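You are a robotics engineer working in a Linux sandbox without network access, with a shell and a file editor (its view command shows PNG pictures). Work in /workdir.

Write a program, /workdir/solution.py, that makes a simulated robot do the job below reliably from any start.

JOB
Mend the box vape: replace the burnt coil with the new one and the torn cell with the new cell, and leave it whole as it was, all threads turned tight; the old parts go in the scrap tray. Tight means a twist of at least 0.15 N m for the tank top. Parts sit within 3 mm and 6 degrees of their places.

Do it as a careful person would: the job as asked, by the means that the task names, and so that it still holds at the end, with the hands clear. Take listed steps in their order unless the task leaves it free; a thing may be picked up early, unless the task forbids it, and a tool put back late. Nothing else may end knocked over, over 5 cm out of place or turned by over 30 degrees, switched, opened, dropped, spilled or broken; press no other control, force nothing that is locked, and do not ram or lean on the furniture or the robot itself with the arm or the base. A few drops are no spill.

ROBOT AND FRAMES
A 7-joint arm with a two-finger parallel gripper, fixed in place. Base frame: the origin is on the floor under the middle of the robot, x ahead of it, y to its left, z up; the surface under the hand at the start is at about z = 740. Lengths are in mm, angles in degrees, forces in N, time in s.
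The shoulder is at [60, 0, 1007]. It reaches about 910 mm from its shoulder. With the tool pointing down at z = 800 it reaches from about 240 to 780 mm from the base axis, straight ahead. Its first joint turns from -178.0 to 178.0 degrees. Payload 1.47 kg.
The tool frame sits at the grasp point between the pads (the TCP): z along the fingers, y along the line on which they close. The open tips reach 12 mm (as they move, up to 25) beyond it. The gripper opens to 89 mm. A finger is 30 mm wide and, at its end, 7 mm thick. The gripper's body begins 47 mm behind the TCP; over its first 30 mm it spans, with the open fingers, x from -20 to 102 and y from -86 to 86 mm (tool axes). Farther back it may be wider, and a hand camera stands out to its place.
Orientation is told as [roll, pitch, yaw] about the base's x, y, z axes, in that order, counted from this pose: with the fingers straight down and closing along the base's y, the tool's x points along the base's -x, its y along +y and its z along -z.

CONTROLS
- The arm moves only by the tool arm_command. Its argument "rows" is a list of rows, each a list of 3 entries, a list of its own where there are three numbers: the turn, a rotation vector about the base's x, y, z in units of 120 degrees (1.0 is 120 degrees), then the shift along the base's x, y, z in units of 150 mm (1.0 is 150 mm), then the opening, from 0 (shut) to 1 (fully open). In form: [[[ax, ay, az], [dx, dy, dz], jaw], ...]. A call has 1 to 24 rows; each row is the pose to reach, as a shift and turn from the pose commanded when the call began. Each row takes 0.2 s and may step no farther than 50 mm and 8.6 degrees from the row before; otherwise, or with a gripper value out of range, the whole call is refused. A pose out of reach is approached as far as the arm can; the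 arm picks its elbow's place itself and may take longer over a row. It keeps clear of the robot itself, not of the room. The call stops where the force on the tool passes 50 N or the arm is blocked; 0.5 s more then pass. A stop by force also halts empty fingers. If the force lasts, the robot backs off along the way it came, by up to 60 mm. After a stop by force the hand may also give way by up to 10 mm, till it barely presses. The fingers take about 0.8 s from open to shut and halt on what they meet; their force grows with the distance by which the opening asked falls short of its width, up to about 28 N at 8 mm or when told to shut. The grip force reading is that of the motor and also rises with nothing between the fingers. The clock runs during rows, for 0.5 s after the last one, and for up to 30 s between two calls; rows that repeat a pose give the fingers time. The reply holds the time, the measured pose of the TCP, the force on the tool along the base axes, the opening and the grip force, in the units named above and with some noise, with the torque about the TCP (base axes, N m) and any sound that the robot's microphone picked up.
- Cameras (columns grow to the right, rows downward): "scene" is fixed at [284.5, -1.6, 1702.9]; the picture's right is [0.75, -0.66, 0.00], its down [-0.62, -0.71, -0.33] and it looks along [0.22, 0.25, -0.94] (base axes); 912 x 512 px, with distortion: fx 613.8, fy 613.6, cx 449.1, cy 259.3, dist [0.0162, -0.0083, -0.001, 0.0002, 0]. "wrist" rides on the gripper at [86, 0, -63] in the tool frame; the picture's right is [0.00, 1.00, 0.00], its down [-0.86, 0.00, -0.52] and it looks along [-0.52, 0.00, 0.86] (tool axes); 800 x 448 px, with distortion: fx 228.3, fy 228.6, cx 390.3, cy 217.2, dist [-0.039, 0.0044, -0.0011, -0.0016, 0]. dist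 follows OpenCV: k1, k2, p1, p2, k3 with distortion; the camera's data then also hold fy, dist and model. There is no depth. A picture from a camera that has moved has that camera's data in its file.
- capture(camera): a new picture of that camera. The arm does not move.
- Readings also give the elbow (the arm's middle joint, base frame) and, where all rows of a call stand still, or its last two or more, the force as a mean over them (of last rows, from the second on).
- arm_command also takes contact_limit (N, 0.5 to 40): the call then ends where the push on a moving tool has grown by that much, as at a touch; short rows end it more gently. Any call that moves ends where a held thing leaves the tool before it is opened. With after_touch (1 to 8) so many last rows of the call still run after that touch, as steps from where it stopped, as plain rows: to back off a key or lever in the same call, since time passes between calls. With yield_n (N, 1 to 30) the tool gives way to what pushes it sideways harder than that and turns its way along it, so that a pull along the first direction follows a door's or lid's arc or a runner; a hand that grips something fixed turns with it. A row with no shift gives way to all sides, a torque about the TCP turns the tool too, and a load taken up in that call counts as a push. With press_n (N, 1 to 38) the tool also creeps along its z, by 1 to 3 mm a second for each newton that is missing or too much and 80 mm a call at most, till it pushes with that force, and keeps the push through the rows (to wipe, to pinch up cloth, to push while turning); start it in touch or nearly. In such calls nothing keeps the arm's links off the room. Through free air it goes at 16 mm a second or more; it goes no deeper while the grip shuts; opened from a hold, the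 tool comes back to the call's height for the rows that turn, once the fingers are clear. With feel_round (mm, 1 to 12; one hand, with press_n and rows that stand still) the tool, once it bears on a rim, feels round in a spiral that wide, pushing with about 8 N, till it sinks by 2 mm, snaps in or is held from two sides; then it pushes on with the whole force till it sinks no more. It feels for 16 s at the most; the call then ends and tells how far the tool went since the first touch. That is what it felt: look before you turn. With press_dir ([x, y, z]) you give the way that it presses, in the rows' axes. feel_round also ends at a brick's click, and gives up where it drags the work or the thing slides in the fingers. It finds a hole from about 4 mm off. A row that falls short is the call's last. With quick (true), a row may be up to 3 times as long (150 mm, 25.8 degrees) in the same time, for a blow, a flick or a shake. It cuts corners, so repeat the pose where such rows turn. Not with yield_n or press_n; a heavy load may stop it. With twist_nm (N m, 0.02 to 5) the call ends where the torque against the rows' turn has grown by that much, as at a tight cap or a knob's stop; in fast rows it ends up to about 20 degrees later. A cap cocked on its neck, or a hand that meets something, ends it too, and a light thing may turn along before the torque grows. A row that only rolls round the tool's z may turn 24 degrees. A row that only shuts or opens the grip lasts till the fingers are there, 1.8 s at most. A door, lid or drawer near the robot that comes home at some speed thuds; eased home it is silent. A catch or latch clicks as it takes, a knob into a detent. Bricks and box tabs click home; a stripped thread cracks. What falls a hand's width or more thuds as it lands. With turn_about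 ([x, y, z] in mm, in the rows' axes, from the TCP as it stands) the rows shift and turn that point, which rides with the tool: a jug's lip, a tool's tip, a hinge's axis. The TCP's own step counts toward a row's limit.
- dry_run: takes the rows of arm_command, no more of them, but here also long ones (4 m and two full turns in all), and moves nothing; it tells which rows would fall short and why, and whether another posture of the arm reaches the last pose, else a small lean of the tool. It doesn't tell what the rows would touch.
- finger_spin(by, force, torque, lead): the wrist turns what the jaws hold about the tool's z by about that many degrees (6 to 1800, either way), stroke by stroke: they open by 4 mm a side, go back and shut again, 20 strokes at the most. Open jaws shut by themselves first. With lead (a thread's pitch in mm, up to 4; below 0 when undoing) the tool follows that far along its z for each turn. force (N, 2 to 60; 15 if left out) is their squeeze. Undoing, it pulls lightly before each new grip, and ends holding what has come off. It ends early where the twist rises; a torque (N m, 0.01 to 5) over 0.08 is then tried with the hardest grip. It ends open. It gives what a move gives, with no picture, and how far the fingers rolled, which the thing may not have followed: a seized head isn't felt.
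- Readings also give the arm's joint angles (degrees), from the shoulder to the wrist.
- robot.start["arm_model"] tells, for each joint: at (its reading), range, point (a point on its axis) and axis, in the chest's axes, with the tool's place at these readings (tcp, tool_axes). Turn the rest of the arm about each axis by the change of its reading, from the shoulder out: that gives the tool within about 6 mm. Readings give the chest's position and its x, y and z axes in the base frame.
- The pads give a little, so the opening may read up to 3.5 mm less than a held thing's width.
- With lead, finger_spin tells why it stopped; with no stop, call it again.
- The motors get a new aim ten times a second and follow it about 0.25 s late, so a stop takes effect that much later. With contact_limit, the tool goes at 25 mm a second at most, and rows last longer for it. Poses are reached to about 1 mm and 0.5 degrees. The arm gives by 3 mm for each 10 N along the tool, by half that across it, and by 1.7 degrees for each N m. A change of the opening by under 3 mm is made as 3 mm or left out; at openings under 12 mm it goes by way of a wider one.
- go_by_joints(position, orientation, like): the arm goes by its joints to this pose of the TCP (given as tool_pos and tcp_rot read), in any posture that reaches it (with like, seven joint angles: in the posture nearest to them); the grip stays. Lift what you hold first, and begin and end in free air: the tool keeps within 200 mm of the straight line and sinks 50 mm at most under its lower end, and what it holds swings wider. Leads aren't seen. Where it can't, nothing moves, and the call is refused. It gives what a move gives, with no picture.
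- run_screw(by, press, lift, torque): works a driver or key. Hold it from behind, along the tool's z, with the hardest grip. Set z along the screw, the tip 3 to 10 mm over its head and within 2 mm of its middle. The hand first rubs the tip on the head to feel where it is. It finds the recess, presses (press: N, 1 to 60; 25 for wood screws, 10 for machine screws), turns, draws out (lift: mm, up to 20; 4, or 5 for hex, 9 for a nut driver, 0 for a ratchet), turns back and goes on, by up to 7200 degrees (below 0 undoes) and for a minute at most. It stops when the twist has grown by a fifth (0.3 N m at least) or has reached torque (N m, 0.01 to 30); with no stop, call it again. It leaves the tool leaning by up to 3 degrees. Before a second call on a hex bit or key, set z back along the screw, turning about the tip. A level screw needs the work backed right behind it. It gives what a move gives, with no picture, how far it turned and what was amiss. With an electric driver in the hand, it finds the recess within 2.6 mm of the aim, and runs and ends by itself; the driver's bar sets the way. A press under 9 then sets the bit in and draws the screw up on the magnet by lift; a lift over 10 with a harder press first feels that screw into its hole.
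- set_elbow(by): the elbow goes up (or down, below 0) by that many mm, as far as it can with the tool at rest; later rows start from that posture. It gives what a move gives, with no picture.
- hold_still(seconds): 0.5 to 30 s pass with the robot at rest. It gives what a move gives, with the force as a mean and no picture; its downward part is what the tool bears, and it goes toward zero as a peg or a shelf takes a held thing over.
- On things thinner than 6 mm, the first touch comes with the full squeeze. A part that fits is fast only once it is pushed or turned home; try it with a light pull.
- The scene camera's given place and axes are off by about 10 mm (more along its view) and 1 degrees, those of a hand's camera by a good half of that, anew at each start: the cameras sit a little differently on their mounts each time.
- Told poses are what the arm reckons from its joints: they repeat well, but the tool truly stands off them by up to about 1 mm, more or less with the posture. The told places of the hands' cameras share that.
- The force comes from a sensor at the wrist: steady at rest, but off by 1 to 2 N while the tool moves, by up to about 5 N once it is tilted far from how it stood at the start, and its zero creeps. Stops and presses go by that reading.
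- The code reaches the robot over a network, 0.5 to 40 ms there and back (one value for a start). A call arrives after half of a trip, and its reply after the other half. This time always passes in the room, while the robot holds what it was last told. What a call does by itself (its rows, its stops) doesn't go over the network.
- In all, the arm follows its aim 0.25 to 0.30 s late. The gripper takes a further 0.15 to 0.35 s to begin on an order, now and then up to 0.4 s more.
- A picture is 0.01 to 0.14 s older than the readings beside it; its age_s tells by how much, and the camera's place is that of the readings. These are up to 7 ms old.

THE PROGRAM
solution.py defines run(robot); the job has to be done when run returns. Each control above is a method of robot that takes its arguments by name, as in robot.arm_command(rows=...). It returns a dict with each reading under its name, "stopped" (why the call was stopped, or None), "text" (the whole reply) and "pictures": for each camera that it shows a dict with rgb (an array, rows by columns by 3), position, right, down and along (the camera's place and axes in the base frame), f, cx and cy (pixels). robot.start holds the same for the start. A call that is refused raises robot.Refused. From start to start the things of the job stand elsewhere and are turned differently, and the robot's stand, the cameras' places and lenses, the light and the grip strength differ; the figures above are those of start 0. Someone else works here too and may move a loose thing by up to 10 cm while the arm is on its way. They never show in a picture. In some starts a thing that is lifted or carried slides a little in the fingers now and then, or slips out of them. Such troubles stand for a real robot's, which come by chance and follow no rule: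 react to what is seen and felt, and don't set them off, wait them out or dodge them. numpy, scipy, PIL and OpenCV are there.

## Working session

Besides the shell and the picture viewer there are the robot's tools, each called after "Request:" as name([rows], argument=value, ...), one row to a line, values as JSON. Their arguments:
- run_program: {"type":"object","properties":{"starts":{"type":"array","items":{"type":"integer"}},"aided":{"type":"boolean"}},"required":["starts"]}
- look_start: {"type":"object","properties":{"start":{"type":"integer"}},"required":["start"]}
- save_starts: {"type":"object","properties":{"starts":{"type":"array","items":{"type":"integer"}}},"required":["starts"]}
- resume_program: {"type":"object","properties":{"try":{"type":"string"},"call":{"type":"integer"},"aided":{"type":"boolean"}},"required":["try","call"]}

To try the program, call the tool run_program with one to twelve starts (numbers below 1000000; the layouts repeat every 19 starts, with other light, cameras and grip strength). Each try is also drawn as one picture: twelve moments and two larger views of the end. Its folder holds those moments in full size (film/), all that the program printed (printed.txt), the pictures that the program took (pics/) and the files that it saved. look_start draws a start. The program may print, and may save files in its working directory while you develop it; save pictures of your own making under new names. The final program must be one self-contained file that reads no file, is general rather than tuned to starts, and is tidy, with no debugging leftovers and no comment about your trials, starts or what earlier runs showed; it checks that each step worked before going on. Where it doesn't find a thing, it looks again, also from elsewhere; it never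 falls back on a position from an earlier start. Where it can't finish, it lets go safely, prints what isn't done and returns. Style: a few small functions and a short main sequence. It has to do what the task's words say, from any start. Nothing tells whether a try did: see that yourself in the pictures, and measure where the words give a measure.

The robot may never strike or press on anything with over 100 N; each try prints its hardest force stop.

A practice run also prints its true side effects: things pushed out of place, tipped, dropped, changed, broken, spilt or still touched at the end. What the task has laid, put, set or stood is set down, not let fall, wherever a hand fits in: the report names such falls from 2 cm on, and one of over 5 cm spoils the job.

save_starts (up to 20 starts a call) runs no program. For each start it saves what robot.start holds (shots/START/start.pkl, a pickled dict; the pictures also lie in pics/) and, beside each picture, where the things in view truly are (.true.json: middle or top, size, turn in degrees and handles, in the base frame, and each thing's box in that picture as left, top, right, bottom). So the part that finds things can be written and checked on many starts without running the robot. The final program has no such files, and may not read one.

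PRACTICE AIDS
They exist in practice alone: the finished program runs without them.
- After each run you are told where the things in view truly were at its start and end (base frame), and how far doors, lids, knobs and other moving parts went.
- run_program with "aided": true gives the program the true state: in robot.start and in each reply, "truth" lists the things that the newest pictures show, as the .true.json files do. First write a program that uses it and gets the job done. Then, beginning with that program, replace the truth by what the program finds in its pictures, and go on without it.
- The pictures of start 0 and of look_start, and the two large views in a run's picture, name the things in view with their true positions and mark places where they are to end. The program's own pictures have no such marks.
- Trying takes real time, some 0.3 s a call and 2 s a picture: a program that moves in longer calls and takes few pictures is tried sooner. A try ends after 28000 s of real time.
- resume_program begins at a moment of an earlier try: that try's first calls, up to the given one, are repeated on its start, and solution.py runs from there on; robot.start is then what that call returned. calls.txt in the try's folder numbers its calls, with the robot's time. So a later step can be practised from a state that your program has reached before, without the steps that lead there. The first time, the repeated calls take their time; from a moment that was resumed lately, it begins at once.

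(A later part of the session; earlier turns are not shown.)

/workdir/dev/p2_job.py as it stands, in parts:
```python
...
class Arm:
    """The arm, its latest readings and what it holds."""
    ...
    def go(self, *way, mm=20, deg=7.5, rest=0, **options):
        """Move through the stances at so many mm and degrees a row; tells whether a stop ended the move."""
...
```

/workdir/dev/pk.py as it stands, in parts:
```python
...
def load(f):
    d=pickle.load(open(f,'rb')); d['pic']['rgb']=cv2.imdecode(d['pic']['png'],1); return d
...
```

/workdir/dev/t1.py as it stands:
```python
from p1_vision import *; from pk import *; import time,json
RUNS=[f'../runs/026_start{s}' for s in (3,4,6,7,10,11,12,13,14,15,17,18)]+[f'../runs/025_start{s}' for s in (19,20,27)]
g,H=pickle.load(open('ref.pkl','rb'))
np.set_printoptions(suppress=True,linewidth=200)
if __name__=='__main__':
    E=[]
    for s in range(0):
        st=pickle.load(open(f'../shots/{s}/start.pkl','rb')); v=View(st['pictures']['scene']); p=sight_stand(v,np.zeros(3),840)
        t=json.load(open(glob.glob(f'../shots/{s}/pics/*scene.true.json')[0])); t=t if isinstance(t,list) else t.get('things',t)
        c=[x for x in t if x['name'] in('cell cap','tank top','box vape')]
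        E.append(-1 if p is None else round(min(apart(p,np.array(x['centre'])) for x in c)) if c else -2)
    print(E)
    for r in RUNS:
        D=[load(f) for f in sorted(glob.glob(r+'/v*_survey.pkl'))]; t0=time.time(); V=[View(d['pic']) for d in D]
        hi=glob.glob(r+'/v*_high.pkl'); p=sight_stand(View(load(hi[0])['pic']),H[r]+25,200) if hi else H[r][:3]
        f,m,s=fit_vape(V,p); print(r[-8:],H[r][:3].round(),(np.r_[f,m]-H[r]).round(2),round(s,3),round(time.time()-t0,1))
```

```bash
cd /workdir/dev && cat p2_job.py
```

```text
# ---------------------------------------------------------------------------- the arm
# A stance is the TCP's x, y, z and the hand's roll, tilt (which raises the camera) and yaw.

RISE = np.array([0, 0, 1.0, 0, 0, 0])
SPIN = np.array([0, 0, 0, 0, 0, 1.0])
SHOULDER = np.array([60, 0, 1007])
WIDE_OPEN = 88.8
TIP = 25  # how far the fingertips reach beyond the TCP
LEAN = -19  # the tilt at which a lying part is taken; a quarter turn from there stands it up

Load = namedtuple("Load", "part foot axis")  # a held part, in the tool's axes


class Slip(Exception):
    """The held part has left the fingers."""


def tool_axes(stance):
    return Rotation.from_euler("xyz", stance[..., 3:], degrees=True).as_matrix() * [-1, 1, -1]


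def wound(yaw, place):
    """The yaw as the wrist counts it: its range is a full turn from the bearing of the place on."""
    return bearing(place) + (yaw - bearing(place)) % 360


def in_reach(stances):
    along = tool_axes(stances)[..., 2]
    wrist = stances[:, :3] - 247 * along - SHOULDER
    stretch = np.hypot((wrist * along).sum(1), np.linalg.norm(np.cross(wrist, along), axis=1) - 76)
    twist = abs(stances[:, 5] - bearing(stances) - 180)
    return (stretch > 250) & (stretch < 635) & (twist < np.where(stances[:, 4] > 40, 45, 156))


class Arm:
    """The arm, its latest readings and what it holds."""

    def __init__(self, robot):
        self.robot, self.state = robot, robot.start
        self.opening, self.load = WIDE_OPEN, None

    @property
    def stance(self):
        place, (roll, tilt, yaw) = self.reading("tool_pos"), self.state["tcp_rot"]
        return np.r_[place, roll, tilt, wound(yaw, place)]

    def reading(self, name):
        return np.array(self.state[name], float)

    def heard(self, sound):
        return any(line.startswith("heard") and sound in line for line in self.state["text"].splitlines())

    def go(self, *way, mm=20, deg=7.5, rest=0, **options):
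        """Move through the stances at so many mm and degrees a row; tells whether a stop ended the move."""
        way = np.array([self.stance, *way])
        steps = np.linalg.norm(np.diff(way, axis=0).reshape(-1, 2, 3), axis=2)
        marks = np.r_[0, np.cumsum((steps / [mm, deg]).max(1) + 1e-6)]
        way = interpolate.interp1d(marks, way, axis=0)(np.linspace(0, marks[-1], int(marks[-1]) + 2)[1:])
        for batch in np.array_split(way, np.ceil(len(way) / min(22, 170 // deg))):
            turns = Rotation.from_matrix(tool_axes(batch) @ tool_axes(self.stance).T).as_rotvec(degrees=True)
            rows = [[list(turn / 120), list(shift / 150), self.opening / WIDE_OPEN]
                    for turn, shift in zip(turns, batch[:, :3] - self.stance[:3])]
            self.state = self.robot.arm_command(rows=rows + rows[-1:] * rest, **options)
            stopped = self.state["stopped"]
            if self.load and (self.state["grip_width"] < 5 or "left the tool" in (stopped or "")):
                self.load = None
                raise Slip
            if stopped and not options:
                raise Trouble("the arm was stopped on its way")
            if stopped:
                return True
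        return False

    def shift(self, by, **options):
        return self.go(self.stance + by, **options)

    def touch(self, height):
        """Go down gently to a height; tells whether something was met."""
        return self.shift(RISE * (height - self.stance[2]), mm=2.5, contact_limit=2.5)

    def grip(self, opening):
        self.opening, self.load = opening, None
        self.shift(0, rest=1)

    def open_round(self, part):
        self.grip(2 * part.radius + 14)

    def seize(self, part, foot, axis):
        """Shut the fingers on a part with that foot and axis; tells whether they hold it."""
        self.grip(0)
        if abs(self.state["grip_width"] - 2 * part.radius) > 2.5:
            self.open_round(part)
            return False
        in_plane = tool_axes(self.stance) * [1, 0, 1]
        self.load = Load(part, (foot - self.stance[:3]) @ in_plane, unit(axis @ in_plane))
        return True

    def outline(self, stances):
        """Points of the hand and its load at each stance."""
        half = self.state["grip_width"] / 2
        points = [block((-15, 15), (-half - 7, half + 7), (13, TIP), step=8),
                  block((-15, 15), (-half - 15, half + 15), (-15, 13), step=14),
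                  block((-20, 20), (-half - 45, half + 45), (-47, -15), step=16),
                  block((-20, 102), (-65, 65), (-77, -47), step=16),
                  block((-45, 105), (-65, 65), (-300, -77), step=30)]
        if self.load:
            part, foot, axis = self.load
            points += [foot + part.height / 2 * axis + part.edges[:, 0] @ [np.cross([0, 1, 0], axis), [0, 1, 0], axis]]
        return stances[:, None, :3] + np.vstack(points) @ tool_axes(stances).transpose(0, 2, 1)


def grasps(part, pose):
    """Stances for taking hold of a loose part, and the cost of each in further handling."""
    floor = pose[2] - part.below(pose[4])
    if abs(pose[4]) == 90:
        best, tip = (0 if pose[4] > 0 else LEAN), at(pose, floor + part.bite)
        yaws = [(bearing(pose) + twist, 0) for twist in range(30, 331, 10)]
    else:
        best, tip = pose[4] + LEAN, at(pose[:3] + axis_of(pose) * max(16 - part.height / 2, part.height / 20), floor)
        yaws = [(wound(pose[3] + 180, pose), 0), (wound(pose[3], pose), 150)]
    stances, costs = [], []
    for tilt, extra in ((best, 0), (0, 150), (15, 160), (30, 170)):
        lowest = floor + 1.2 + 15 * abs(np.sin(np.radians(tilt)))
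        for yaw, cost in yaws:
            stance = np.r_[tip[:2], max(tip[2], lowest), 0, tilt, yaw]
            stances.append(stance - np.r_[TIP * tool_axes(stance)[:, 2], 0, 0, 0])
            costs.append(cost + extra)
    return np.array(stances), np.array(costs)


def righting_tilt(load):
    """The tilt at which the held part stands upright, or else comes closest to that by quarter turns."""
    upright = np.degrees(np.arctan2(load.axis[0], -load.axis[2]))
    tilts = (upright + np.array([0, -90, 90, 180]) + 180) % 360 - 180
    return tilts[np.argmax((tilts > -32) & (tilts < 76))]


# ---------------------------------------------------------------------------- the job

LOOK_HEIGHT = 930
MARGIN = 12  # kept under the hand and its load on the way
LIKELY, SURE = 0.2, 0.36  # scores of a part worth a closer look, and of one that is there
PITCH = 0.75  # of the tank top's thread, which takes three turns
STROKE = 300
TIGHT = 0.28
PROBES = [np.r_[0.65 * np.sqrt(turn) * heading(137.5 * turn), 0, 0, 0] for turn in range(25)]  # a spiral


class Job:
    """What is known of the vape and the table, and the steps of the work."""

    def __init__(self, robot):
        self.robot, self.arm = robot, Arm(robot)
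        self.mount, self.vape, self.map, self.views = np.zeros(6), None, None, []
        self.fitted = {TOP: -3 * PITCH, GLASS: 0, OLD_COIL: 0, CAP: -1, OLD_CELL: 0}  # how far over its seat each is
        self.last_seen = {}

    # ---- looking

    def look(self, camera="wrist"):
        return View(self.robot.capture(camera=camera)["pictures"][camera], self.mount * (camera == "wrist"))

    def look_round(self, near):
        """Take views from all sides of a place, or as close to it as the hand may go; returns their centre."""
        allowed = self.map.grid[~self.map.wide & (abs(apart(self.map.grid, 0 * UP) - 545) < 140)]
        centre = allowed[apart(allowed, near).argmin()]
        turns = list(zip(bearing(centre) + np.arange(36, 360, 72), (25, -25, 0, 25, -25)))
        self.views = []
        for yaw, aside in turns[::1 if self.arm.stance[5] < turns[2][0] else -1]:
            stance = np.r_[at(centre + aside * heading(yaw + 90), LOOK_HEIGHT), 0, 0, yaw]
            self.travel(self.raised(stance[None])[0])
            if not self.arm.load and self.arm.opening != WIDE_OPEN:
                self.arm.grip(WIDE_OPEN)
            self.views.append(self.look())
        return centre

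    def survey(self, near):
        centre = self.look_round(near)
        self.map.update(self.views, centre)

    def locate(self):
        """Find the vape, and by it how the hand's camera sits on its mount."""
        guesses = [sight_stand(self.look("scene"), 0 * UP, 840), *(560 * heading(np.array([0, 35, -35, 70, -70])))]
        for guess in (guess for guess in guesses if guess is not None):
            side = bearing(guess)
            self.arm.state = self.robot.go_by_joints(
                position=[*(0.9 * guess[:2]), 1050], orientation=[0, 0, side + 50], like=[side, 10, 0, 100, 0, 70, 130])
            stand = sight_stand(self.look(), guess, 260)
            if stand is not None:
                self.map = Map(stand)
                centre = self.look_round(stand)
                vape, mount, score = fit_vape(self.views, stand)
                if score > 0.35:
                    self.vape, self.mount = vape, mount
                    return self.map.update(self.views, centre)
                self.arm.shift(RISE * 100)
        raise Trouble("the vape was not found")

    def find(self, part):
        """The pose of a loose part. Looks where it was last seen, then all round the vape."""
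        checked = np.zeros_like(self.map.wide)
        ring = at(self.vape, 0) + 230 * heading(self.vape[2] + np.array([180, 240, 300, 0, 120, 60]))
        for centre in [self.last_seen.get(part, self.vape), *ring]:
            for _ in range(3):
                self.survey(centre)
                middle, around = self.map.covered([centre], 16), self.map.covered([centre], 350)
                wanted = ~(self.map.bare | self.map.tray_floor | self.map.wide | checked | self.stand(0))
                pose, score = search(self.views, part, self.map.floor[middle | wanted & self.map.covered([centre], 50)])
                if score > SURE:
                    self.last_seen[part] = pose
                    return pose
                checked |= self.map.covered([centre], 35)
                centre, score = search(self.views, part, self.map.floor[wanted & around & ~checked])
                if score < LIKELY:
                    break
        raise Trouble(f"the {part.name} was not found")

    # ---- getting about

    def stand(self, box):
        """The squares that one of the stand's boxes covers."""
        local = abs((self.map.grid - at(self.vape, 0)) @ about_z(self.vape[2]))
        return (local[..., :2] < np.add(STAND_BOXES[box][:2], 3)).all(-1)

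    def heights(self, without=None):
        """The map's heights, with the vape as it now is and the parts that were set down."""
        heights = self.map.heights.copy()
        for part, pose in self.last_seen.items():
            under = self.map.covered(part.outline(pose), part.radius + (9 if part is without else 2))
            heights[under] = 0 if part is without else np.maximum(heights[under], 2 * part.below(pose[4]) + TRAY_FLOOR)
        if self.vape is not None:
            heights[self.stand(0)], heights[self.stand(2)] = 30, 93
            for part in self.fitted:
                under = self.map.covered([self.over(part, 0)], 18)
                heights[under] = np.maximum(heights[under], part.seat + part.height - TABLE)
        return heights

    def clearance(self, stances, floor=-40, without=None):
        """How far the hand and its load stay over the things, whose flanks count as steep slopes."""
        heights = self.heights(without)
        ground = cv2.dilate(np.where(heights > 0, heights, floor).clip(floor), np.ones((3, 3)))
        for _ in range(15):
            ground = np.maximum(ground, cv2.dilate(ground, np.ones((3, 3))) - 4 * SQUARE)
        points = self.arm.outline(stances)
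        return (points[..., 2] - TABLE - self.map.read(ground, points)).min(1)

    def raised(self, stances):
        """The stances, lifted where needed. An empty hand also stays over any part that is not on the map."""
        lack = MARGIN - self.clearance(stances, floor=TRAY_FLOOR if self.arm.load else 65)
        return stances + RISE * np.maximum(lack, 0)[:, None]

    def travel(self, goal):
        """Go to a stance on a low way over whatever stands between."""
        way = self.raised(np.linspace(self.arm.stance, goal, 60))
        way[:, 2] = ndimage.maximum_filter1d(way[:, 2], 5)
        for leg in (way[:1], way, [goal]):
            if abs(leg[-1] - self.arm.stance).max() > 1:
                self.arm.go(*leg, rest=1)
            if abs(leg[-1] - self.arm.stance).max() > 6:
                raise Trouble("the arm did not get where it was sent")

    def choose(self, stances, costs, without=None):
        """The stance that is in reach, has room and costs least."""
        reached = in_reach(stances) & in_reach(stances + 50 * RISE)
        if not reached.any():
            raise Trouble("a place is out of reach")
        stances, costs = stances[reached], costs[reached]
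        room = np.minimum(self.clearance(stances, without=without), 30)
        return stances[np.argmin(costs - 4 * room + 0.05 * abs(stances[:, 5] - self.arm.stance[5]))]

    def over(self, part, height):
        """The stance with the fingertips at a height over the part's seat, and the camera away from the tank."""
        place = at(self.vape, part.seat + height + TIP) + part.station * heading(self.vape[2])
        return np.r_[place, 0, 0, np.clip(wound(self.vape[2] + 180, place), bearing(place) + 30, bearing(place) + 330)]

    # ---- loose parts

    def pick(self, part):
        """Take hold of a part that stands or lies loose; tells whether that worked."""
        pose = self.find(part)
        self.arm.open_round(part)
        stance = self.choose(*grasps(part, pose), without=part)
        hover = stance + RISE * (pose[2] + part.below(-pose[4]) + 10 - self.arm.outline(stance[None])[..., 2].min())
        self.travel(hover)
        seen, score = refine([self.look()], part, pose)
        if score < SURE or apart(seen, pose) > 8:
            return False
        self.arm.go(hover + np.r_[seen[:3] - pose[:3], 0, 0, 0])
        self.arm.touch(stance[2])
        foot = seen[:3] - axis_of(pose) * part.height / 2
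        if self.arm.stance[2] > stance[2] + 3 or not self.arm.seize(part, foot, axis_of(pose)):
            self.arm.go(hover, mm=8)
            return False
        del self.last_seen[part]
        self.map.heights[self.map.covered(part.outline(pose), part.radius + 9)] = 0
        return True

    def spot_for(self, load, scrap):
        """The stance for setting the load down: in the tray as it is, or on the table and as upright as can be."""
        room = within((self.map.tray_floor if scrap else self.map.bare) & (self.heights() == 0))[::4, ::4]
        spots = self.map.grid[::4, ::4][room > 0] + UP * TRAY_FLOOR * scrap
        costs = 8 * np.maximum(55 - room[room > 0], 0) + apart(spots, self.vape) + 0.5 * apart(spots, self.arm.stance)
        costs += 3 * np.maximum(apart(spots, 0 * UP) - 650, 0)
        tilt = self.arm.stance[4] if scrap else righting_tilt(load)
        best = np.repeat(np.argsort(costs)[:150], 15)
        stances = np.zeros((len(best), 6))
        stances[:, 4], stances[:, 5] = tilt, bearing(spots[best]) + np.resize(np.arange(40, 321, 20), len(best))
        stances[:, :3] = spots[best] - tool_axes(stances) @ (load.foot + load.axis * load.part.height / 2)
        stances[:, 2] += spots[0, 2] - self.arm.outline(stances[:1])[..., 2].min()
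        # A part that lies with its top toward the robot cannot be stood up.
        inward = -(tool_axes(stances) @ load.axis * heading(bearing(stances))).sum(1)
        return self.choose(stances, costs[best] + 200 * (inward > 0.5))

    def put(self, part):
        """Set the held part down: an old one in the scrap tray, any other on a free spot."""
        load, scrap = self.arm.load, part in (OLD_COIL, OLD_CELL)
        for last_try in (False, True):
            stance = self.spot_for(load, scrap)
            self.travel(stance + 20 * RISE)
            if self.arm.touch(stance[2] - 8) and (last_try or abs(self.arm.stance[2] - stance[2]) < 3):
                break
            self.survey(stance)
        else:
            raise Trouble(f"there is no place for the {part.name}")
        axes = tool_axes(stance)
        axis = axes @ load.axis
        middle = stance[:3] + axes @ load.foot + axis * part.height / 2
        self.last_seen[part] = np.r_[middle, bearing(axis), np.degrees(np.arcsin(axis[2]))]
        self.arm.open_round(part)
        self.arm.shift(RISE * (part.height + 10), mm=10)
        return True

    # ---- parts in the vape

    def feel(self, part):
        """How far over its seat the part stands in the vape, or None if it is not there."""
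        home = self.over(part, part.height)
        self.travel(home + RISE * (part.depth + 8))
        self.arm.grip(0)
        touched = self.arm.touch(home[2] - 4)
        lift = self.arm.stance[2] - home[2]
        self.arm.shift(RISE * 12)
        return lift if touched else None

    def take(self, part, lift):
        """Take a part out of the vape, where it stands so far over its seat; tells whether that worked."""
        self.survey(self.vape)
        self.arm.open_round(part)
        stance, hover = self.over(part, part.bite + lift), self.over(part, part.height + lift + 10)
        self.travel(hover)
        if self.arm.touch(stance[2]) or not self.arm.seize(part, at(stance, part.seat + lift), UP):
            self.arm.go(hover, mm=8)
            return False
        fast = self.fitted.pop(part, None) is not None
        if part is TOP:
            self.unscrew(lift)
        if part is CAP and fast:
            self.pop()
        self.arm.go(np.r_[self.over(part, part.bite + part.depth + 5)[:5], self.arm.stance[5]], mm=8)
        return True

    def seat(self, part):
        """Put the held part in its seat; tells whether it sits. If it cannot go in as it is held, it is set down."""
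        load = self.arm.load
        if load.axis[2] < -0.998:
            home = self.over(part, 0)
            home[:3] = at(home, part.seat) - tool_axes(home) @ load.foot
            entry = home + RISE * (part.depth + 5)
            self.travel(entry)
            for probe in PROBES:
                self.arm.go(entry + probe, mm=8)
                if not self.arm.touch(home[2] - 8):
                    break
                if self.arm.stance[2] < home[2] + part.slack:
                    return self.leave(part)
                self.arm.shift(RISE * 3)
            self.arm.go(entry)
        self.put(part)
        return False

    def leave(self, part):
        """Let go of a part in the vape and feel whether it sits."""
        self.arm.open_round(part)
        self.arm.go(self.over(part, part.height + 12), mm=10)
        self.fitted[part] = 0
        lift = self.feel(part)
        if lift is None or lift > 1.6:
            del self.fitted[part]
            self.last_seen[part] = np.r_[self.over(part, 0)[:3], 0, 90]
        return part in self.fitted

    # ---- the thread and the snap fit

    def regrip(self, twist, lift):
        """Take a new grip on the tank top, with the wrist so far along its range."""
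        stance = self.over(TOP, TOP.bite + lift)
        stance[5] = bearing(stance) + twist
        self.arm.open_round(TOP)
        self.arm.shift(SPIN * (stance[5] - self.arm.stance[5]), deg=22)
        self.arm.go(stance)
        if not self.arm.seize(TOP, at(stance, TOP.seat + lift), UP):
            raise Trouble("the tank top is not where it should be")

    def unscrew(self, lift):
        """Turn the tank top till a light pull no longer has the vape's weight on it."""
        rise = PITCH * STROKE / 360
        for _ in range(7):
            self.regrip(30, min(lift, 0))
            self.arm.shift(RISE * rise + SPIN * STROKE, deg=22)
            lift += rise
            if lift > 0:
                before = self.arm.stance
                self.arm.shift(RISE * 4, mm=2, rest=1)
                if self.arm.reading("ft_force")[2] > -1.5:
                    return
                self.arm.go(before)
        raise Trouble("the tank top does not come off")

    def screw(self):
        """Turn the tank top down, slowly toward the end of its thread, and then tight."""
        sink = PITCH * STROKE / 360
        self.arm.open_round(TOP)
        self.arm.go(self.over(TOP, TOP.bite), mm=8)
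        for stroke in range(7):
            self.regrip(330, max(-sink * stroke, -3 * PITCH))
            self.arm.shift(-RISE)
            pace = dict(deg=22, twist_nm=0.2) if stroke < 3 else dict(deg=4, twist_nm=0.12)
            if self.arm.shift(-RISE * sink - SPIN * STROKE, **pace):
                break
        self.regrip(120, -3 * PITCH)
        for _ in range(30):
            self.arm.shift(-2 * SPIN)
            if self.arm.reading("moment")[2] > TIGHT:
                self.arm.open_round(TOP)
                return self.arm.shift(RISE * 40, mm=10)
        raise Trouble("the tank top does not get tight")

    def pop(self):
        """Cant the cap so that the vape jams in its stand, and pull till the cap comes loose."""
        arm, yaw = self.arm, self.arm.stance[5]
        side, axis = heading(yaw - 90), heading(yaw)
        force, moment = arm.reading("ft_force"), arm.reading("moment")
        arm.shift(RISE * 1.5)
        for _ in range(30):
            push = (force - arm.reading("ft_force")) @ side
            cant = (moment - arm.reading("moment")) @ axis + 0.015 * push
            if push > 7 and cant > 0.1:
                break
            arm.shift(np.r_[side * np.clip((8 - push) * 0.15, -1, 1), np.clip((0.3 - cant) * 1.5, -0.7, 0.7), 0, 0],
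                      turn_about=[0, 0, -90])
        for _ in range(15):
            arm.shift(np.r_[-tool_axes(arm.stance)[:, 2], 0, 0, 0])
            if arm.heard("pop"):
                return arm.go(self.over(CAP, CAP.bite + 9), mm=2, deg=1)
        raise Trouble("the cell cap does not come off")

    def press(self):
        """Press the cap with the shut fingertips till it snaps home."""
        self.arm.touch(self.over(CAP, CAP.height - 4)[2])
        for _ in range(25):
            self.arm.shift(-1.5 * RISE)
            snapped = self.arm.heard("snap")
            if snapped or self.arm.reading("ft_force")[2] > 38:
                break
        self.arm.shift(RISE * 40, mm=4)
        if not snapped:
            raise Trouble("the cell cap does not snap home")

    # ---- whole steps

    def grasp(self, part):
        """Take hold of a part, wherever it is; tells whether that worked."""
        lift = self.fitted.get(part)
        if lift is None and part in self.last_seen and apart(self.last_seen[part], self.over(part, 0)) < 30:
            lift = self.feel(part)
        if lift is None:
            return self.pick(part)
        self.last_seen.pop(part, None)
        return self.take(part, lift)

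    def bring(self, part, deliver):
        """Grasp a part and deliver it, anew if it slips or has been moved."""
        for _ in range(10):
            try:
                if self.grasp(part) and deliver(part):
                    return
            except Slip:
                self.last_seen[part] = np.r_[self.arm.stance[:3], 0, 90]
        raise Trouble(f"the {part.name} could not be brought to its place")

    def check_scrap(self, part):
        if not self.map.read(self.map.tray, self.find(part)):
            self.bring(part, self.put)

    def let_go(self):
        """Set down what is held and lift the hand clear."""
        try:
            if self.arm.load:
                part = self.arm.load.part
                self.arm.touch(TABLE + TIP)
                self.arm.open_round(part)
            self.arm.shift(RISE * max(LOOK_HEIGHT - self.arm.stance[2], 0), mm=10)
        except (Trouble, Slip, self.robot.Refused):
            print("The hand could not be lifted clear.")


def run(robot):
    job = Job(robot)
    steps = [
        ("find the vape", job.locate),
        ("unscrew the tank top", lambda: job.bring(TOP, job.put)),
        ("lift off the glass", lambda: job.bring(GLASS, job.put)),
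        ("scrap the burnt coil", lambda: job.bring(OLD_COIL, job.put)),
        ("fit the new coil", lambda: job.bring(NEW_COIL, job.seat)),
        ("fit the glass", lambda: job.bring(GLASS, job.seat)),
        ("fit the tank top", lambda: job.bring(TOP, job.seat)),
        ("turn it tight", job.screw),
        ("pull off the cell cap", lambda: job.bring(CAP, job.put)),
        ("scrap the torn cell", lambda: job.bring(OLD_CELL, job.put)),
        ("fit the new cell", lambda: job.bring(NEW_CELL, job.seat)),
        ("fit the cell cap", lambda: job.bring(CAP, job.seat)),
        ("press it home", job.press),
        ("check that the burnt coil is in the tray", lambda: job.check_scrap(OLD_COIL)),
        ("check that the torn cell is in the tray", lambda: job.check_scrap(OLD_CELL)),
    ]
    for done, (_, step) in enumerate(steps):
        try:
            step()
        except (Trouble, Slip, robot.Refused) as trouble:
            print(f"Stopped: {trouble}. Not done:", "; ".join(name for name, _ in steps[done:]))
            return job.let_go()
    print("The vape is mended and the old parts are in the scrap tray.")
```

```bash
cd /workdir/dev && cat spy.py inject.py mk.sh lg.sh ed.py; ls ../runs
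```

```text
# ---------------------------------------------------------------- development wrapper
import pickle as _pickle, sys as _sys, time as _time, traceback as _tb
Rot=Rotation
_LOG=open('log.txt','w',buffering=1)
np.set_printoptions(suppress=True,precision=2,linewidth=200)
_DIA={'tank top':30,'tank glass':30,'cell cap':27.5,'burnt coil':13,'torn cell':18,'new coil':13,'new cell':18}
_WATCH=tuple(_DIA)+('spares holder','scrap tray','box vape')
class Spy:
    def __init__(s,robot):
        s._r=robot; s.start=robot.start; s.Refused=robot.Refused; s.n=0; s.calls=0; s.T={}; s.ref={}; s.last=robot.start; s.tag='x'; s.inhand=None; s.trace=[]
        s.note(robot.start,'start')
    def say(s,*a): print(f'#{s.calls} t={s.last.get("time")} v{s.n}',*a,file=_LOG)
    def note(s,r,name):
        if 'tool_pos' in r: s.last=r
        tr={t['name']:t for t in r.get('truth') or []}
        l=s.last
        if 'tool_pos' not in l: return
        p=np.array(l['tool_pos']); R=Rot.from_euler('xyz',l['tcp_rot'],degrees=True).as_matrix()@np.diag([-1.,1,-1])
        for line in (r.get('text') or '').split('\n'):
            if line.startswith('heard'): s.say(line)
        if r.get('stopped') and 'as much as was asked' not in r['stopped'] and 'amount asked' not in r['stopped']: s.say('STOP',r['stopped'][:110],l['tool_pos'],l['ft_force'])
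        s.T.update(tr)
        if 'short' in (r.get('text') or '') and name=='arm_command': s.say('SHORT',r['text'][:400].replace('\n',' | '),l['joint angles'])
        s.trace.append((s.calls,name,l.get('time'),l['tool_pos'],l['tcp_rot'],l['grip_width'],l['ft_force'],l['moment'],{n:(t.get('centre'),t.get('tilt'),t.get('yaw')) for n,t in tr.items() if n in _WATCH}))
        loc={n:R.T@(np.array(t['centre'],float)-p) for n,t in s.T.items() if n in _DIA}
        gripping=l['grip_force']>10 and l['grip_width']>3
        if s.inhand and not gripping:
            n=s.inhand[0]; s.inhand=None; s.ref[n]=s.T[n]
            if l['grip_width']<3: s.say('LOST',n,s.T[n]['centre'],'tilt',s.T[n].get('tilt'),'tcp',p)
        if gripping and not s.inhand:
            c=[n for n in loc if abs(_DIA[n]-l['grip_width'])<2 and abs(loc[n][1])<5 and np.hypot(loc[n][0],loc[n][2]-25)<40]
            if c:
                n=min(c,key=lambda n:np.hypot(loc[n][0],loc[n][2]-22)); s.inhand=[n,loc[n]]
                if np.abs(loc[n][:2]).max()>1.6: s.say('held off',n,loc[n].round(1))
        if s.inhand and s.inhand[0] in tr:
            n=s.inhand[0]
            if np.abs(loc[n]-s.inhand[1]).max()>2.1:
                s.say('SLID',n,s.inhand[1].round(1),'->',loc[n].round(1),'tilt',s.T[n].get('tilt'),'w',l['grip_width'],'tcp',p); s.inhand[1]=loc[n]
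        for n,t in tr.items():
            if n not in _WATCH: continue
            old=s.ref.setdefault(n,t)
            if s.inhand and s.inhand[0]==n: continue
            if np.abs(np.array(t['centre'])-old['centre']).max()>7:
                s.say('MOVED',n,old['centre'],'->',t['centre'],'tilt',t.get('tilt'),'yaw',old.get('yaw'),t.get('yaw'),'w',l['grip_width'],'tcp',p); s.ref[n]=t
    def __getattr__(s,name):
        f=getattr(s._r,name)
        def g(**k):
            r=f(**k); s.calls+=1
            s.note(r,name)
            if name=='capture':
                s.tag=_sys._getframe(2).f_code.co_name
                pic=dict(r['pictures'][k['camera']]); pic['png']=cv2.imencode('.png',pic.pop('rgb'))[1]
                _pickle.dump(dict(pic=pic,pos=s.last['tool_pos'],rot=s.last['tcp_rot'],w=s.last['grip_width'],truth=dict(s.T),seen=[t['name'] for t in r.get('truth') or []],call=s.calls),open(f'v{s.n:03d}_{s.tag}.pkl','wb')); s.n+=1
            return r
        return g
_run=run
_SPY=[None]
def _fmt(x):
    if isinstance(x,Part): return x.name
    if isinstance(x,Load): return 'load'
    if isinstance(x,np.ndarray): return str(x.round(1)) if x.size<10 else f'[{len(x)}]'
    if isinstance(x,(float,np.floating)): return f'{x:.2f}'
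    if isinstance(x,(tuple,list)): return '('+' '.join(_fmt(y) for y in x if not isinstance(y,View))+')'
    return '' if isinstance(x,(Job,Arm)) else getattr(x,'__name__',str(x))
def _watch(owner,name,extra=None,before=False):
    f=owner[name] if isinstance(owner,dict) else getattr(owner,name)
    def g(*a,**k):
        if before: _SPY[0].say('>>',name,_fmt(a))
        r=f(*a,**k)
        if not before and not (name=='refine' and len(a[0])>1): _SPY[0].say(name,_fmt(a),'=',_fmt(r),extra(a,r) if extra else '')
        return r
    g.__name__=name
    if isinstance(owner,dict): owner[name]=g
    else: setattr(owner,name,g)
def _err(part,pose):
    t=_SPY[0].T.get(part.name)
    return '' if t is None or pose is None else f"err {(pose[:3]-t['centre']).round(1)} tilt {t.get('tilt')}"
_G=globals()
_watch(_G,'search',lambda a,r:_err(a[1],r[0])); _watch(_G,'refine',lambda a,r:_err(a[1],r[0])); _watch(_G,'fit_vape'); _watch(_G,'sight_stand')
for _n in ('bring','screw','press','check_scrap','put','seat','pop'): _watch(Job,_n,before=True)
for _n in ('feel','choose','look_round','pick','take','leave'): _watch(Job,_n)
_watch(Job,'screw',lambda a,r:''); _watch(Arm,'touch',lambda a,r:f'{a[0].stance[:3].round(1)} +{a[0].stance[2]-a[1]:.1f}')
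_watch(Arm,'seize',lambda a,r:f"w {a[0].state['grip_width']} "+(_fmt(a[0].load.foot) if r else ''))
def run(robot):
    if 'tool_pos' not in robot.start: robot.start=robot.hold_still(seconds=0.5)
    spy=_SPY[0]=Spy(robot)
    try: _run(spy)
    except Exception: spy.say(_tb.format_exc()); print(_tb.format_exc()[-400:])
    finally:
        spy.say('LAST',spy.last['text'][:600].replace('\n',' | ')); spy.say('END',{n:(spy.T[n]['centre'],spy.T[n].get('tilt')) for n in _DIA if n in spy.T},'cpu',_time.process_time()); _pickle.dump(spy.trace,open('trace.pkl','wb'))

# ---- development only: drop parts on purpose
_rs=np.random.default_rng(int(_time.time()))
_dropped={}
_go=Arm.go
def _go2(self,*way,**k):
    if self.load and len(way)>10 and _sys._getframe(1).f_code.co_name=='travel':
        key=(self.load.part.name,_sys._getframe(2).f_code.co_name)
        if key not in _dropped and abs(self.stance[4])<3:
            _dropped[key]=1
            if _rs.random()<P_DROP:
                n=int(_rs.integers(8,55)); _go(self,*way[:n],**{**k,'rest':0}); v=unit(way[min(n+4,59)][:3]-way[n][:3])*20/150
                _SPY[0].say('DROP',key,self.stance.round())
                self.robot.arm_command(rows=[[[0,0,0],list(v*(i+1)),(2*self.load.part.radius+10)/88.8] for i in range(2)])
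                self.state=self.robot.arm_command(rows=[[[0,0,0],[0,0,0.1],0]]*2); self.load=None
                raise Slip
    return _go(self,*way,**k)
Arm.go=_go2
def _tfind(self,part):
    self.survey(self.last_seen.get(part,self.vape)); t=_SPY[0].T[part.name]
    if apart(np.array(t['centre']),self.last_seen.get(part,self.vape))>25: self.survey(np.array(t['centre']))
    t=_SPY[0].T[part.name]; _SPY[0].say('TRUTH',t)
    if t['foot_top_z'][0]>750: raise Trouble('on something')
    slope=90 if t['tilt']<25 else -90 if t['tilt']>155 else 90-t['tilt']
    if part is GLASS: slope=abs(slope)
    p=np.r_[t['centre'][:2],self.map.read(self.map.floor,np.array(t['centre']))[2]+part.below(slope),t['yaw']-90,slope]
    self.last_seen[part]=p; return p
if TRUE_FIND:
    Job.find=_tfind; SURE=0.05
cd /workdir/dev; cat p1_vision.py p2_job.py > sol.py; cat sol.py $1 > ../solution.py; python -m py_compile ../solution.py && wc -l sol.py
# lg.sh RUN [from-pattern]
grep -v "look_round\|choose\|seize ( tank top\|take (\|leave (\|sight_stand\|END" /workdir/runs/$1/log.txt | sed -n "/${2:-fit_vape}/,\$p" | sed 's/  */ /g; s/(() /(/' | cut -c1-170
def sub(f,*pairs):
    s=open(f).read()
    for a,b in zip(pairs[::2],pairs[1::2]):
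        assert s.count(a)==1,(s.count(a),a)
        s=s.replace(a,b)
    open(f,'w').write(s)
002_start1
004_start0
005_start0
006_start0
007_start0
008_start0
009_start0
010_start0
011_start0
012_start0
013_start0
014_start0
015_start0
016_start0
017_start0
018_start0
019_start0
020_start0
021_start0
022_start0
023_start0
024_start1
024_start12
024_start2
024_start4
024_start5
024_start8
025_start19
025_start20
025_start27
026_start10
026_start11
026_start12
026_start13
026_start14
026_start15
026_start17
026_start18
026_start3
026_start4
026_start6
026_start7
027_start0
028_start0
029_start10
029_start16
029_start2
029_start9
030_start21
030_start23
030_start25
030_start28
030_start31
030_start34
```

```bash
cd /workdir/runs; for r in 029_start2 030_start23 030_start28 030_start31 030_start34; do echo "== $r"; grep -h "SHORT\|LAST" $r/log.txt | tail -4 | cut -c1-900; done
```

```text
== 029_start2
== 030_start23
#100 t=168.9 v23 SHORT time: 168.9 | tool_pos: [577.0, 76.7, 905.3] | tcp_rot: [0.2, 21.8, -58.9] | ft_force: [0.7, 0.6, -0.6] | moment: [-0.02, 0.09, 0.05] | grip_width: 43.5 | grip_force: 0.1 | joint angles: [-1.5, 67.3, 7.8, 27.5, -168.0, -95.9, 61.3] | elbow: [351.1, -0.0, 1071.9] | out of reach, approached as far as the arm can: row 13 (row 13: joint 5, 6 at its end (1 is at the shoulder); short by 6.0 mm and 4.0 degrees) | joints all [-1.5, 67.3, 7.8, 27.5, -168.0, -95.9, 61.3]
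#101 t=169.9 v23 SHORT time: 169.9 | tool_pos: [575.4, 77.2, 914.4] | tcp_rot: [0.3, 21.8, -58.9] | ft_force: [0.8, 0.3, -0.5] | moment: [0.0, 0.12, 0.05] | grip_width: 43.5 | grip_force: 0.1 | joint angles: [-1.6, 65.7, 8.2, 29.0, -168.2, -95.8, 61.6] | elbow: [348.1, -1.0, 1080.1] | out of reach, approached as far as the arm can: row 2 (row 2: joint 5, 6 at its end (1 is at the shoulder); short by 7.0 mm and 0.0 degrees) | joints allow a [-1.6, 65.7, 8.2, 29.0, -168.2, -95.8, 61.6]
#101 t=169.9 v23 LAST time: 169.9 | tool_pos: [575.4, 77.2, 914.4] | tcp_rot: [0.3, 21.8, -58.9] | ft_force: [0.8, 0.3, -0.5] | moment: [0.0, 0.12, 0.05] | grip_width: 43.5 | grip_force: 0.1 | joint angles: [-1.6, 65.7, 8.2, 29.0, -168.2, -95.8, 61.6] | elbow: [348.1, -1.0, 1080.1] | out of reach, approached as far as the arm can: row 2 (row 2: joint 5, 6 at its end (1 is at the shoulder); short by 7.0 mm and 0.0 degrees) | joints allow a turn about the tool's z of: [120.0, -230.0] | chest position: [0.1, -0.1, 1006.9] | chest axes: [[1.0, 0.0, 0.0], [0.0, 1.0, 0.0], [0.0, 0.0, 1.0]]
== 030_start28
#96 t=153.1 v21 SHORT time: 153.1 | tool_pos: [461.9, 196.5, 929.8] | tcp_rot: [-0.1, -0.1, 159.8] | ft_force: [-0.1, 0.0, 0.4] | moment: [-0.01, -0.01, 0.01] | grip_width: 88.9 | grip_force: 0.1 | joint angles: [71.9, 68.7, -96.9, 94.5, -111.8, -94.9, 175.4] | elbow: [194.0, 241.1, 1119.0] | out of reach, approached as far as the arm can: row 7 (row 7: joint 6, 7 at its end (1 is at the shoulder); short by 4.0 mm and 8.0 degrees) | joint [71.9, 68.7, -96.9, 94.5, -111.8, -94.9, 175.4]
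#97 t=153.9 v21 LAST time: 153.9 | tool_pos: [461.9, 196.5, 929.7] | tcp_rot: [-0.1, -0.2, 159.8] | ft_force: [-0.1, 0.1, 0.4] | moment: [-0.01, -0.01, 0.01] | grip_width: 88.9 | grip_force: 0.0 | joint angles: [71.9, 68.6, -96.8, 94.5, -111.8, -94.8, 175.4] | elbow: [193.8, 241.0, 1119.9] | joints allow a turn about the tool's z of: [0.0, -360.0] | chest position: [-0.1, -0.1, 1007.0] | chest axes: [[1.0, 0.0, 0.0], [0.0, 1.0, 0.0], [0.0, 0.0, 1.0]]
== 030_start31
#158 t=255.7 v38 SHORT time: 255.7 | tool_pos: [488.9, 205.2, 929.9] | tcp_rot: [0.3, 0.2, -113.4] | ft_force: [-0.1, 0.4, -0.5] | moment: [-0.06, 0.0, -0.01] | grip_width: 88.7 | grip_force: 0.0 | joint angles: [-15.3, 68.1, 93.2, 85.0, 111.4, -94.7, -175.4] | elbow: [335.0, -21.1, 1118.9] | out of reach, approached as far as the arm can: row 7 (row 7: joint 6, 7 at its end (1 is at the shoulder); short by 3.0 mm and 7.0 degrees) | joints [-15.3, 68.1, 93.2, 85.0, 111.4, -94.7, -175.4]
#159 t=256.5 v38 LAST time: 256.5 | tool_pos: [488.6, 205.2, 930.0] | tcp_rot: [0.3, 0.1, -113.4] | ft_force: [0.2, 0.3, -0.4] | moment: [-0.04, 0.03, -0.01] | grip_width: 88.7 | grip_force: 0.1 | joint angles: [-15.3, 68.0, 93.2, 85.1, 111.4, -94.7, -175.3] | elbow: [335.0, -20.9, 1120.1] | joints allow a turn about the tool's z of: [360.0, 0.0] | chest position: [0.2, 0.0, 1007.0] | chest axes: [[1.0, 0.0, 0.0], [0.0, 1.0, 0.0], [0.0, 0.0, 1.0]] | hardest press of base, trunk or arm so far: 56 N | stops so far: 1
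== 030_start34
#89 t=137.4 v22 LAST time: 137.4 | tool_pos: [550.8, 191.4, 915.8] | tcp_rot: [-0.1, -7.3, 92.2] | ft_force: [0.2, 0.0, 0.5] | moment: [-0.01, 0.05, 0.01] | grip_width: 44.3 | grip_force: 0.0 | joint angles: [-2.6, 13.0, 22.8, 111.4, 2.4, 54.3, 106.0] | elbow: [173.9, 15.0, 1282.0] | joints allow a turn about the tool's z of: [70.0, -320.0] | chest position: [-0.1, 0.1, 1007.0] | chest axes: [[1.0, 0.0, 0.0], [0.0, 1.0, 0.0], [0.0, 0.0, 1.0]]
```

```bash
cd /workdir/dev; cat ds.py t5.py t6.py crops.py t4.py
```

```text
from crops import *
import t1,os
PARTS={p.name:p for p in (NEW_COIL,OLD_COIL,NEW_CELL,OLD_CELL,TOP,GLASS,CAP)}
def calib(r): return (t1.H[r][:3],t1.H[r][3:]) if r in t1.H else mount_of(r)
def true_pose(d,part,vape):
    t=d['truth'].get(part.name)
    if t is None or t['centre'][2]>790 or (d['w']<2*part.radius+3 and apart(np.array(t['centre']),np.array(d['pos']))<30): return None
    fl=744.5 if t['foot_top_z'][0]>742.5 else 740
    if t['tilt']<10: return np.r_[t['centre'][:2],fl+part.height/2,0,90]
    if abs(t['tilt']-90)<15: return np.r_[t['centre'][:2],fl+part.radius,t['yaw']-90,0]
def surveys(r):
    fs=sorted(glob.glob(r+'/v*_survey.pkl'))
    if fs: return [fs]
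    fs=sorted(glob.glob(r+'/v*_look_round.pkl')); out=[]; cur=[]
    for f in fs:
        k=int(os.path.basename(f)[1:4])
        if cur and k!=last+1: cur=[]
        cur.append(f); last=k
        if len(cur)==5: out.append(cur); cur=[]
    return out
NEW=[r for r in sorted(glob.glob('../runs/0[2-9]*')) if os.path.exists(r+'/log.txt') and glob.glob(r+'/v*_look_round.pkl')]
from ds import *
import multiprocessing as mp,time
cv2.setNumThreads(1)
def one(job):
    r,fs=job; vape,m=calib(r); D=[load(f) for f in fs]; V=[View(d['pic'],m) for d in D]; c=np.mean([d['pos'] for d in D],0)
    J=Job.__new__(Job); J.vape=vape; J.map=M=Map(vape); M.update(V,c); out=[]
    wanted=~(M.bare|M.tray_floor|M.wide|J.stand(0))&M.covered([c],350)
    for n,part in PARTS.items():
        tp=true_pose(D[-1],part,vape); w=wanted
        ev=lambda p:np.array([np.ravel(part.evidence(v,p[None],False)) for v in V])
        if tp is not None and apart(tp,c)<350:
            near=M.covered(part.outline(tp),part.radius+8); w=wanted&~near
            p,s=search(V,part,M.floor[wanted&near])
            out.append((r,os.path.basename(fs[0])[:4],n,True,s,apart(tp,c),p,tp,None if p is None else ev(p)))
        if n not in sys.argv[1:] and len(sys.argv)>1: continue
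        p,s=search(V,part,M.floor[w])
        if p is not None and (tp is None or apart(p,tp)>part.radius+6): out.append((r,os.path.basename(fs[0])[:4],n,False,s,apart(p,c),p,tp,ev(p)))
    return out
if __name__=='__main__':
    jobs=[(r,fs) for r in t1.RUNS[::2] for fs in surveys(r)]+[(r,fs) for r in NEW for fs in surveys(r)[1::2][:7]]
    R=sum(mp.Pool(2).map(one,jobs,1),[]); pickle.dump(R,open('/tmp/R.pkl','wb')); print(len(jobs))
    for n in PARTS:
        T=sorted([x for x in R if x[2]==n and x[3]],key=lambda x:x[5]); F=sorted([x for x in R if x[2]==n and not x[3]],key=lambda x:-x[4])
        print(n,'TRUE',' '.join(f"{x[5]:.0f}:{x[4]:.2f}"+('L' if x[7][4]==0 else '')+('!' if x[6] is None or apart(x[6],x[7])>3 or axis_of(x[6])@axis_of(x[7])<.9 else '') for x in T))
        print('   FALSE',' '.join(f"{x[5]:.0f}:{x[4]:.2f}" for x in F[:14]))
from ds import *
R=pickle.load(open('/tmp/R.pkl','rb')); n=sys.argv[1]; part=PARTS[n]; np.set_printoptions(suppress=True,precision=2,linewidth=200)
T=sorted([x for x in R if x[2]==n and x[3] and x[6] is not None and x[5]<float(sys.argv[2])],key=lambda x:x[4])[:int(sys.argv[3])]; F=sorted([x for x in R if x[2]==n and not x[3]],key=lambda x:-x[4])[:int(sys.argv[4])]
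ims=[]
for r,f,_,ok,s,dist,p,tp,ev in T+F:
    if f[0]!='v': f=os.path.basename(surveys(r)[0][0])[:4]
    k=int(np.argmax(np.sqrt(ev[:,0])*ev[:,1]*ev[:,2])); d=pics(r,int(f[1:])+k,int(f[1:])+k+1)[0]; m=calib(r)[1]
    best=ev[np.argsort(-np.sqrt(ev[:,0])*ev[:,1]*ev[:,2])[:3]].mean(0)
    print(len(ims),r[-11:],f,ok,round(s,2),round(dist),p.round(),tp if ok else (p[:2]-calib(r)[0][:2]).round(),best)
    ims.append(lab(crop(d,m,p[:3],25 if 'coil' in n else 50,8 if 'coil' in n else 4)[::2,::2].copy(),f'{len(ims)} {"T" if ok else "F"} {s:.2f}'))
mont(ims,6,'/tmp/b.png')
from sol import *; from pk import *; import re,sys
def mount_of(r):
    l=[l for l in open(r+'/log.txt') if 'fit_vape' in l][-1]; b=re.findall(r'\[([^\]]*)\]',l.split('=',2)[2]); return np.array(b[0].split(),float),np.array(b[1].split(),float)
def crop(d,m,c,R=26,sc=5):
    v=View(d['pic'],m); im=cv2.undistort(d['pic']['rgb'],v.lens,np.array(d['pic']['dist'])); u=v.pixels(np.array(c,float))
    return cv2.resize(cv2.getRectSubPix(im,(2*R,2*R),(float(u[0]),float(u[1]))),None,fx=sc,fy=sc,interpolation=cv2.INTER_CUBIC)[::-1,::-1]
def pics(r,a,b): return [load(glob.glob(f'{r}/v{i:03d}_*.pkl')[0]) for i in range(a,b)]
if __name__=='__main__':
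    ims=[]
    for r,a,n in (('029_start9',27,'new coil'),('027_start0',27,'new coil'),('029_start16',95,'burnt coil'),('029_start10',77,'burnt coil'),('029_start10',77,'torn cell')):
        r='../runs/'+r; m=mount_of(r)[1]
        for d in pics(r,a,a+5): ims.append(crop(d,m,d['truth'][n]['centre']) if 'coil' in n else crop(d,m,d['truth'][n]['centre'],43,3))
    mont(ims,5,'/tmp/a.png')
from ds import *
from collections import defaultdict
S=defaultdict(list)
for r in t1.RUNS+NEW:
    vape,m=calib(r); fs=sorted(glob.glob(r+'/v*.pkl'))[1:]
    for f in fs[::4]:
        d=load(f); v=None
        for n,part in PARTS.items():
            p=true_pose(d,part,vape)
            if p is None or n not in d['seen'] or apart(p,np.array(d['pos']))>110: continue
            v=v or View(d['pic'],m)
            if not v.frames(p[:3]): continue
            s=unit(v.place-p[:3]); ax=axis_of(p); sd=unit(np.cross(ax,s)); F=np.array([np.cross(sd,ax),sd,ax]); row=int(round(np.degrees(np.arcsin(s@ax))/10))+9
            T=look_up(v.tone,v.pixels(p[:3]+part.spots@F),9)
            for k in range(len(T)//12):
                sel=part.spots_seen[row,k*12:k*12+12]
                S[n,round(part.spots[k*12,2]+part.height/2,1),part.paints[k*12],int(p[4])]+=list(T[k*12:k*12+12][sel])
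            S[n,-1,'halo',int(p[4])]+=list(look_up(v.tone,v.pixels(p[:3]+part.halo@F),9)[part.halo_seen[row]])
for k in sorted(S):
    a=np.array(S[k])
    if len(a)>15: q=np.percentile(a,[16,50,84],axis=0); print(k[0],k[1],k[2],k[3],len(a),*[q[:,i].round(2) for i in range(3)])
```

```bash
cd /workdir/dev; sh lg.sh 030_start34 | tail -12; tail -5 ../runs/030_start34/calls.txt | cut -c1-300; cat ../runs/030_start34/printed.txt; tail -3 ../runs/029_start2/log.txt | cut -c1-200; tail -4 ../runs/029_start2/calls.txt | cut -c1-400
python - <<'E'
import pickle
s=pickle.load(open('/workdir/shots/0/start.pkl','rb'))
m=s['arm_model']
print(m if not isinstance(m,dict) else {k:v for k,v in m.items()})
E
```

```text
#14 t=17.1 v7 fit_vape ([605.8 148.6 765. ]) = ([620.1 174.4 -90.4] [ 0.7 2.3 2.8 -0.7 0.5 0. ] 0.49) 
#14 t=17.1 v7 >> bring ( tank top put)
#28 t=41.2 v12 touch ( 886.25) = False [620.1 192. 886.8] +0.5
#58 t=88.2 v12 >> put ( tank top)
#60 t=91.3 v12 DROP ('tank top', 'put') [552. 181. 849. -0. 0. 342.]
#84 t=123.0 v22 TRUTH {'name': 'tank top', 'centre': [551.0, 197.0, 754.0], 'size': [30.0, 30.0, 40.0], 'yaw': 2.0, 'tilt': 78, 'foot_top_z': [731.0, 776.0]}
#89 t=137.4 v22 LAST time: 137.4 | tool_pos: [550.8, 191.4, 915.8] | tcp_rot: [-0.1, -7.3, 92.2] | ft_force: [0.2, 0.0, 0.5] | moment: [-0.01, 0.05, 0.01] | grip_width: 4
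85 125.0 s arm_command
86 129.2 s arm_command
87 133.3 s arm_command
88 134.6 s arm_command
89 137.4 s arm_command
Stopped: the arm did not get where it was sent. Not done: unscrew the tank top; lift off the glass; scrap the burnt coil; fit the new coil; fit the glass; fit the tank top; turn it tight; pull off the cell cap; scrap the torn cell; fit the new cell; fit the cell cap; press it home; check that the burnt coil is in the tray; check that the torn cell is in the tray
#344 t=537.2 v60 search (() new cell [123]) = ([606.1 168.2 772.5   0.   90. ] 0.11) err [ -94.9 -218.8    0.5] tilt 0
#344 t=537.2 v60 search (() new cell [1722]) = ([699.3 388.4 772.5   0.   90. ] 0.52) err [-1.7  1.4  0.5] tilt 0
#352 t=550.7 v63 END {'tank top': ([569.0, 192.0, 853.0], 0), 'tank glass': ([570.0, 192.0, 845.0], 0), 'cell cap': ([472.0, 220.0, 750.0], 0), 'burnt coil': ([568.0, -4.0, 756.0], 0), 'torn cell': ([
349 547.4 s arm_command
350 547.5 s capture
351 549.9 s arm_command
352 550.7 s arm_command
{'at': [47.87, -16.69, -8.67, 111.76, -2.47, 84.71, -140.15], 'range': [[-175.0, 175.0], [-116.0, 118.0], [-175.0, 175.0], [-3.0, 181.0], [-175.0, 175.0], [-95.0, 178.0], [-175.0, 175.0]], 'point': [[60.0, 0.0, 0.0], [60.0, 0.0, 0.0], [3.5, -62.4, 280.7], [42.8, -30.9, 295.6], [312.4, 189.3, 341.4], [312.4, 189.3, 341.4], [370.9, 238.1, 244.5]], 'axis': [[0.0, 0.0, 1.0], [-0.7417, 0.6708, 0.0], [-0.1927, -0.213, 0.9579], [-0.6363, 0.7702, 0.0433], [0.7652, 0.6373, -0.0913], [-0.6399, 0.7684, 0.0004], [0.0004, 0.0008, -1.0]], 'slides': [False, False, False, False, False, False, False], 'tcp': [370.9, 238.2, 94.7], 'tool_axes': [[-1.0, 0.001, -0.0004], [0.001, 1.0, 0.0008], [0.0004, 0.0008, -1.0]]}
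```

```bash
cd /workdir/dev; python - <<'E'
import pickle,numpy as np
for r,n in (('030_start34',8),('029_start2',8)):
    T=pickle.load(open(f'../runs/{r}/trace.pkl','rb'))
    for t in T[-n:]: print(r,t[:8])
E
ls ../runs/030_start34 | head -20
```

```text
030_start34 (82, 'capture', 120.1, [575.6, 196.6, 930.3], [0.2, 0.0, -88.5], 88.8, [0.4, 0.2, 0.3], [-0.02, 0.06, 0.01])
030_start34 (83, 'arm_command', 123.0, [542.7, 173.2, 930.4], [0.0, -0.1, -16.4], 88.8, [0.4, 0.0, 0.8], [0.0, 0.06, 0.0])
030_start34 (84, 'capture', 123.0, [542.7, 173.2, 930.4], [0.0, -0.1, -16.4], 88.8, [0.4, 0.0, 0.8], [0.0, 0.06, 0.0])
030_start34 (85, 'arm_command', 125.0, [542.6, 173.6, 930.4], [0.0, -0.1, -16.4], 44.3, [0.5, 0.0, 0.3], [0.0, 0.06, 0.01])
030_start34 (86, 'arm_command', 129.2, [546.7, 182.1, 872.8], [-0.2, -3.4, -142.0], 44.3, [0.3, -0.1, 0.4], [0.02, 0.04, 0.0])
030_start34 (87, 'arm_command', 133.3, [551.5, 191.3, 859.6], [0.2, -7.0, 91.7], 44.3, [0.2, -0.1, 0.6], [0.01, 0.03, 0.02])
030_start34 (88, 'arm_command', 134.6, [555.9, 193.4, 822.9], [-3.4, -7.6, 92.6], 44.7, [-4.9, -1.4, 21.3], [0.06, -1.27, -0.09])
030_start34 (89, 'arm_command', 137.4, [550.8, 191.4, 915.8], [-0.1, -7.3, 92.2], 44.3, [0.2, 0.0, 0.5], [-0.01, 0.05, 0.01])
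029_start2 (345, 'arm_command', 541.6, [593.2, 311.2, 929.6], [-0.1, 0.1, -6.6], 88.5, [-0.2, 0.1, -0.5], [-0.02, -0.05, -0.01])
029_start2 (346, 'capture', 541.6, [593.2, 311.2, 929.6], [-0.1, 0.1, -6.6], 88.5, [-0.2, 0.1, -0.5], [-0.02, -0.05, -0.01])
029_start2 (347, 'arm_command', 544.5, [621.2, 339.4, 930.4], [0.1, -0.2, -78.8], 88.5, [-0.1, -0.3, 0.2], [0.03, -0.03, 0.0])
029_start2 (348, 'capture', 544.5, [621.2, 339.4, 930.4], [0.1, -0.2, -78.8], 88.5, [-0.1, -0.3, 0.2], [0.03, -0.03, 0.0])
029_start2 (349, 'arm_command', 547.4, [595.4, 335.9, 930.2], [-0.1, 0.3, -150.5], 88.5, [-0.3, 0.0, 0.2], [-0.01, -0.05, -0.01])
029_start2 (350, 'capture', 547.4, [595.4, 335.9, 930.2], [-0.1, 0.3, -150.5], 88.5, [-0.3, 0.0, 0.2], [-0.01, -0.05, -0.01])
029_start2 (351, 'arm_command', 549.9, [611.2, 347.8, 929.7], [0.0, -0.3, 149.7], 88.5, [-0.2, 0.0, 0.2], [-0.01, -0.04, -0.01])
029_start2 (352, 'arm_command', 550.7, [611.5, 347.6, 930.0], [0.0, -0.3, 149.7], 88.5, [-0.1, 0.0, 0.1], [-0.01, -0.03, -0.01])
calls.txt
film
film.png
log.txt
pics
printed.txt
solution.py
trace.pkl
v000_locate.pkl
v001_locate.pkl
v002_look_round.pkl
v003_look_round.pkl
v004_look_round.pkl
v005_look_round.pkl
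v006_look_round.pkl
v007_look_round.pkl
v008_look_round.pkl
v009_look_round.pkl
v010_look_round.pkl
v011_look_round.pkl
```

```bash
cd /workdir/dev; cat > x1.py <<'E'

def run(robot):
    robot.start=robot.hold_still(seconds=0.5)
    a=Arm(robot); print(a.state['joint angles'],a.state['elbow'],a.stance)
    a.go(np.array([614,350,930,0,0,137.5]),rest=1); print(a.state['text'])
    a.go(np.array([614,350,930,0,0,137.5]),rest=1); print(a.state['text'])
E
sh mk.sh x1.py
```

```text
933 sol.py
```

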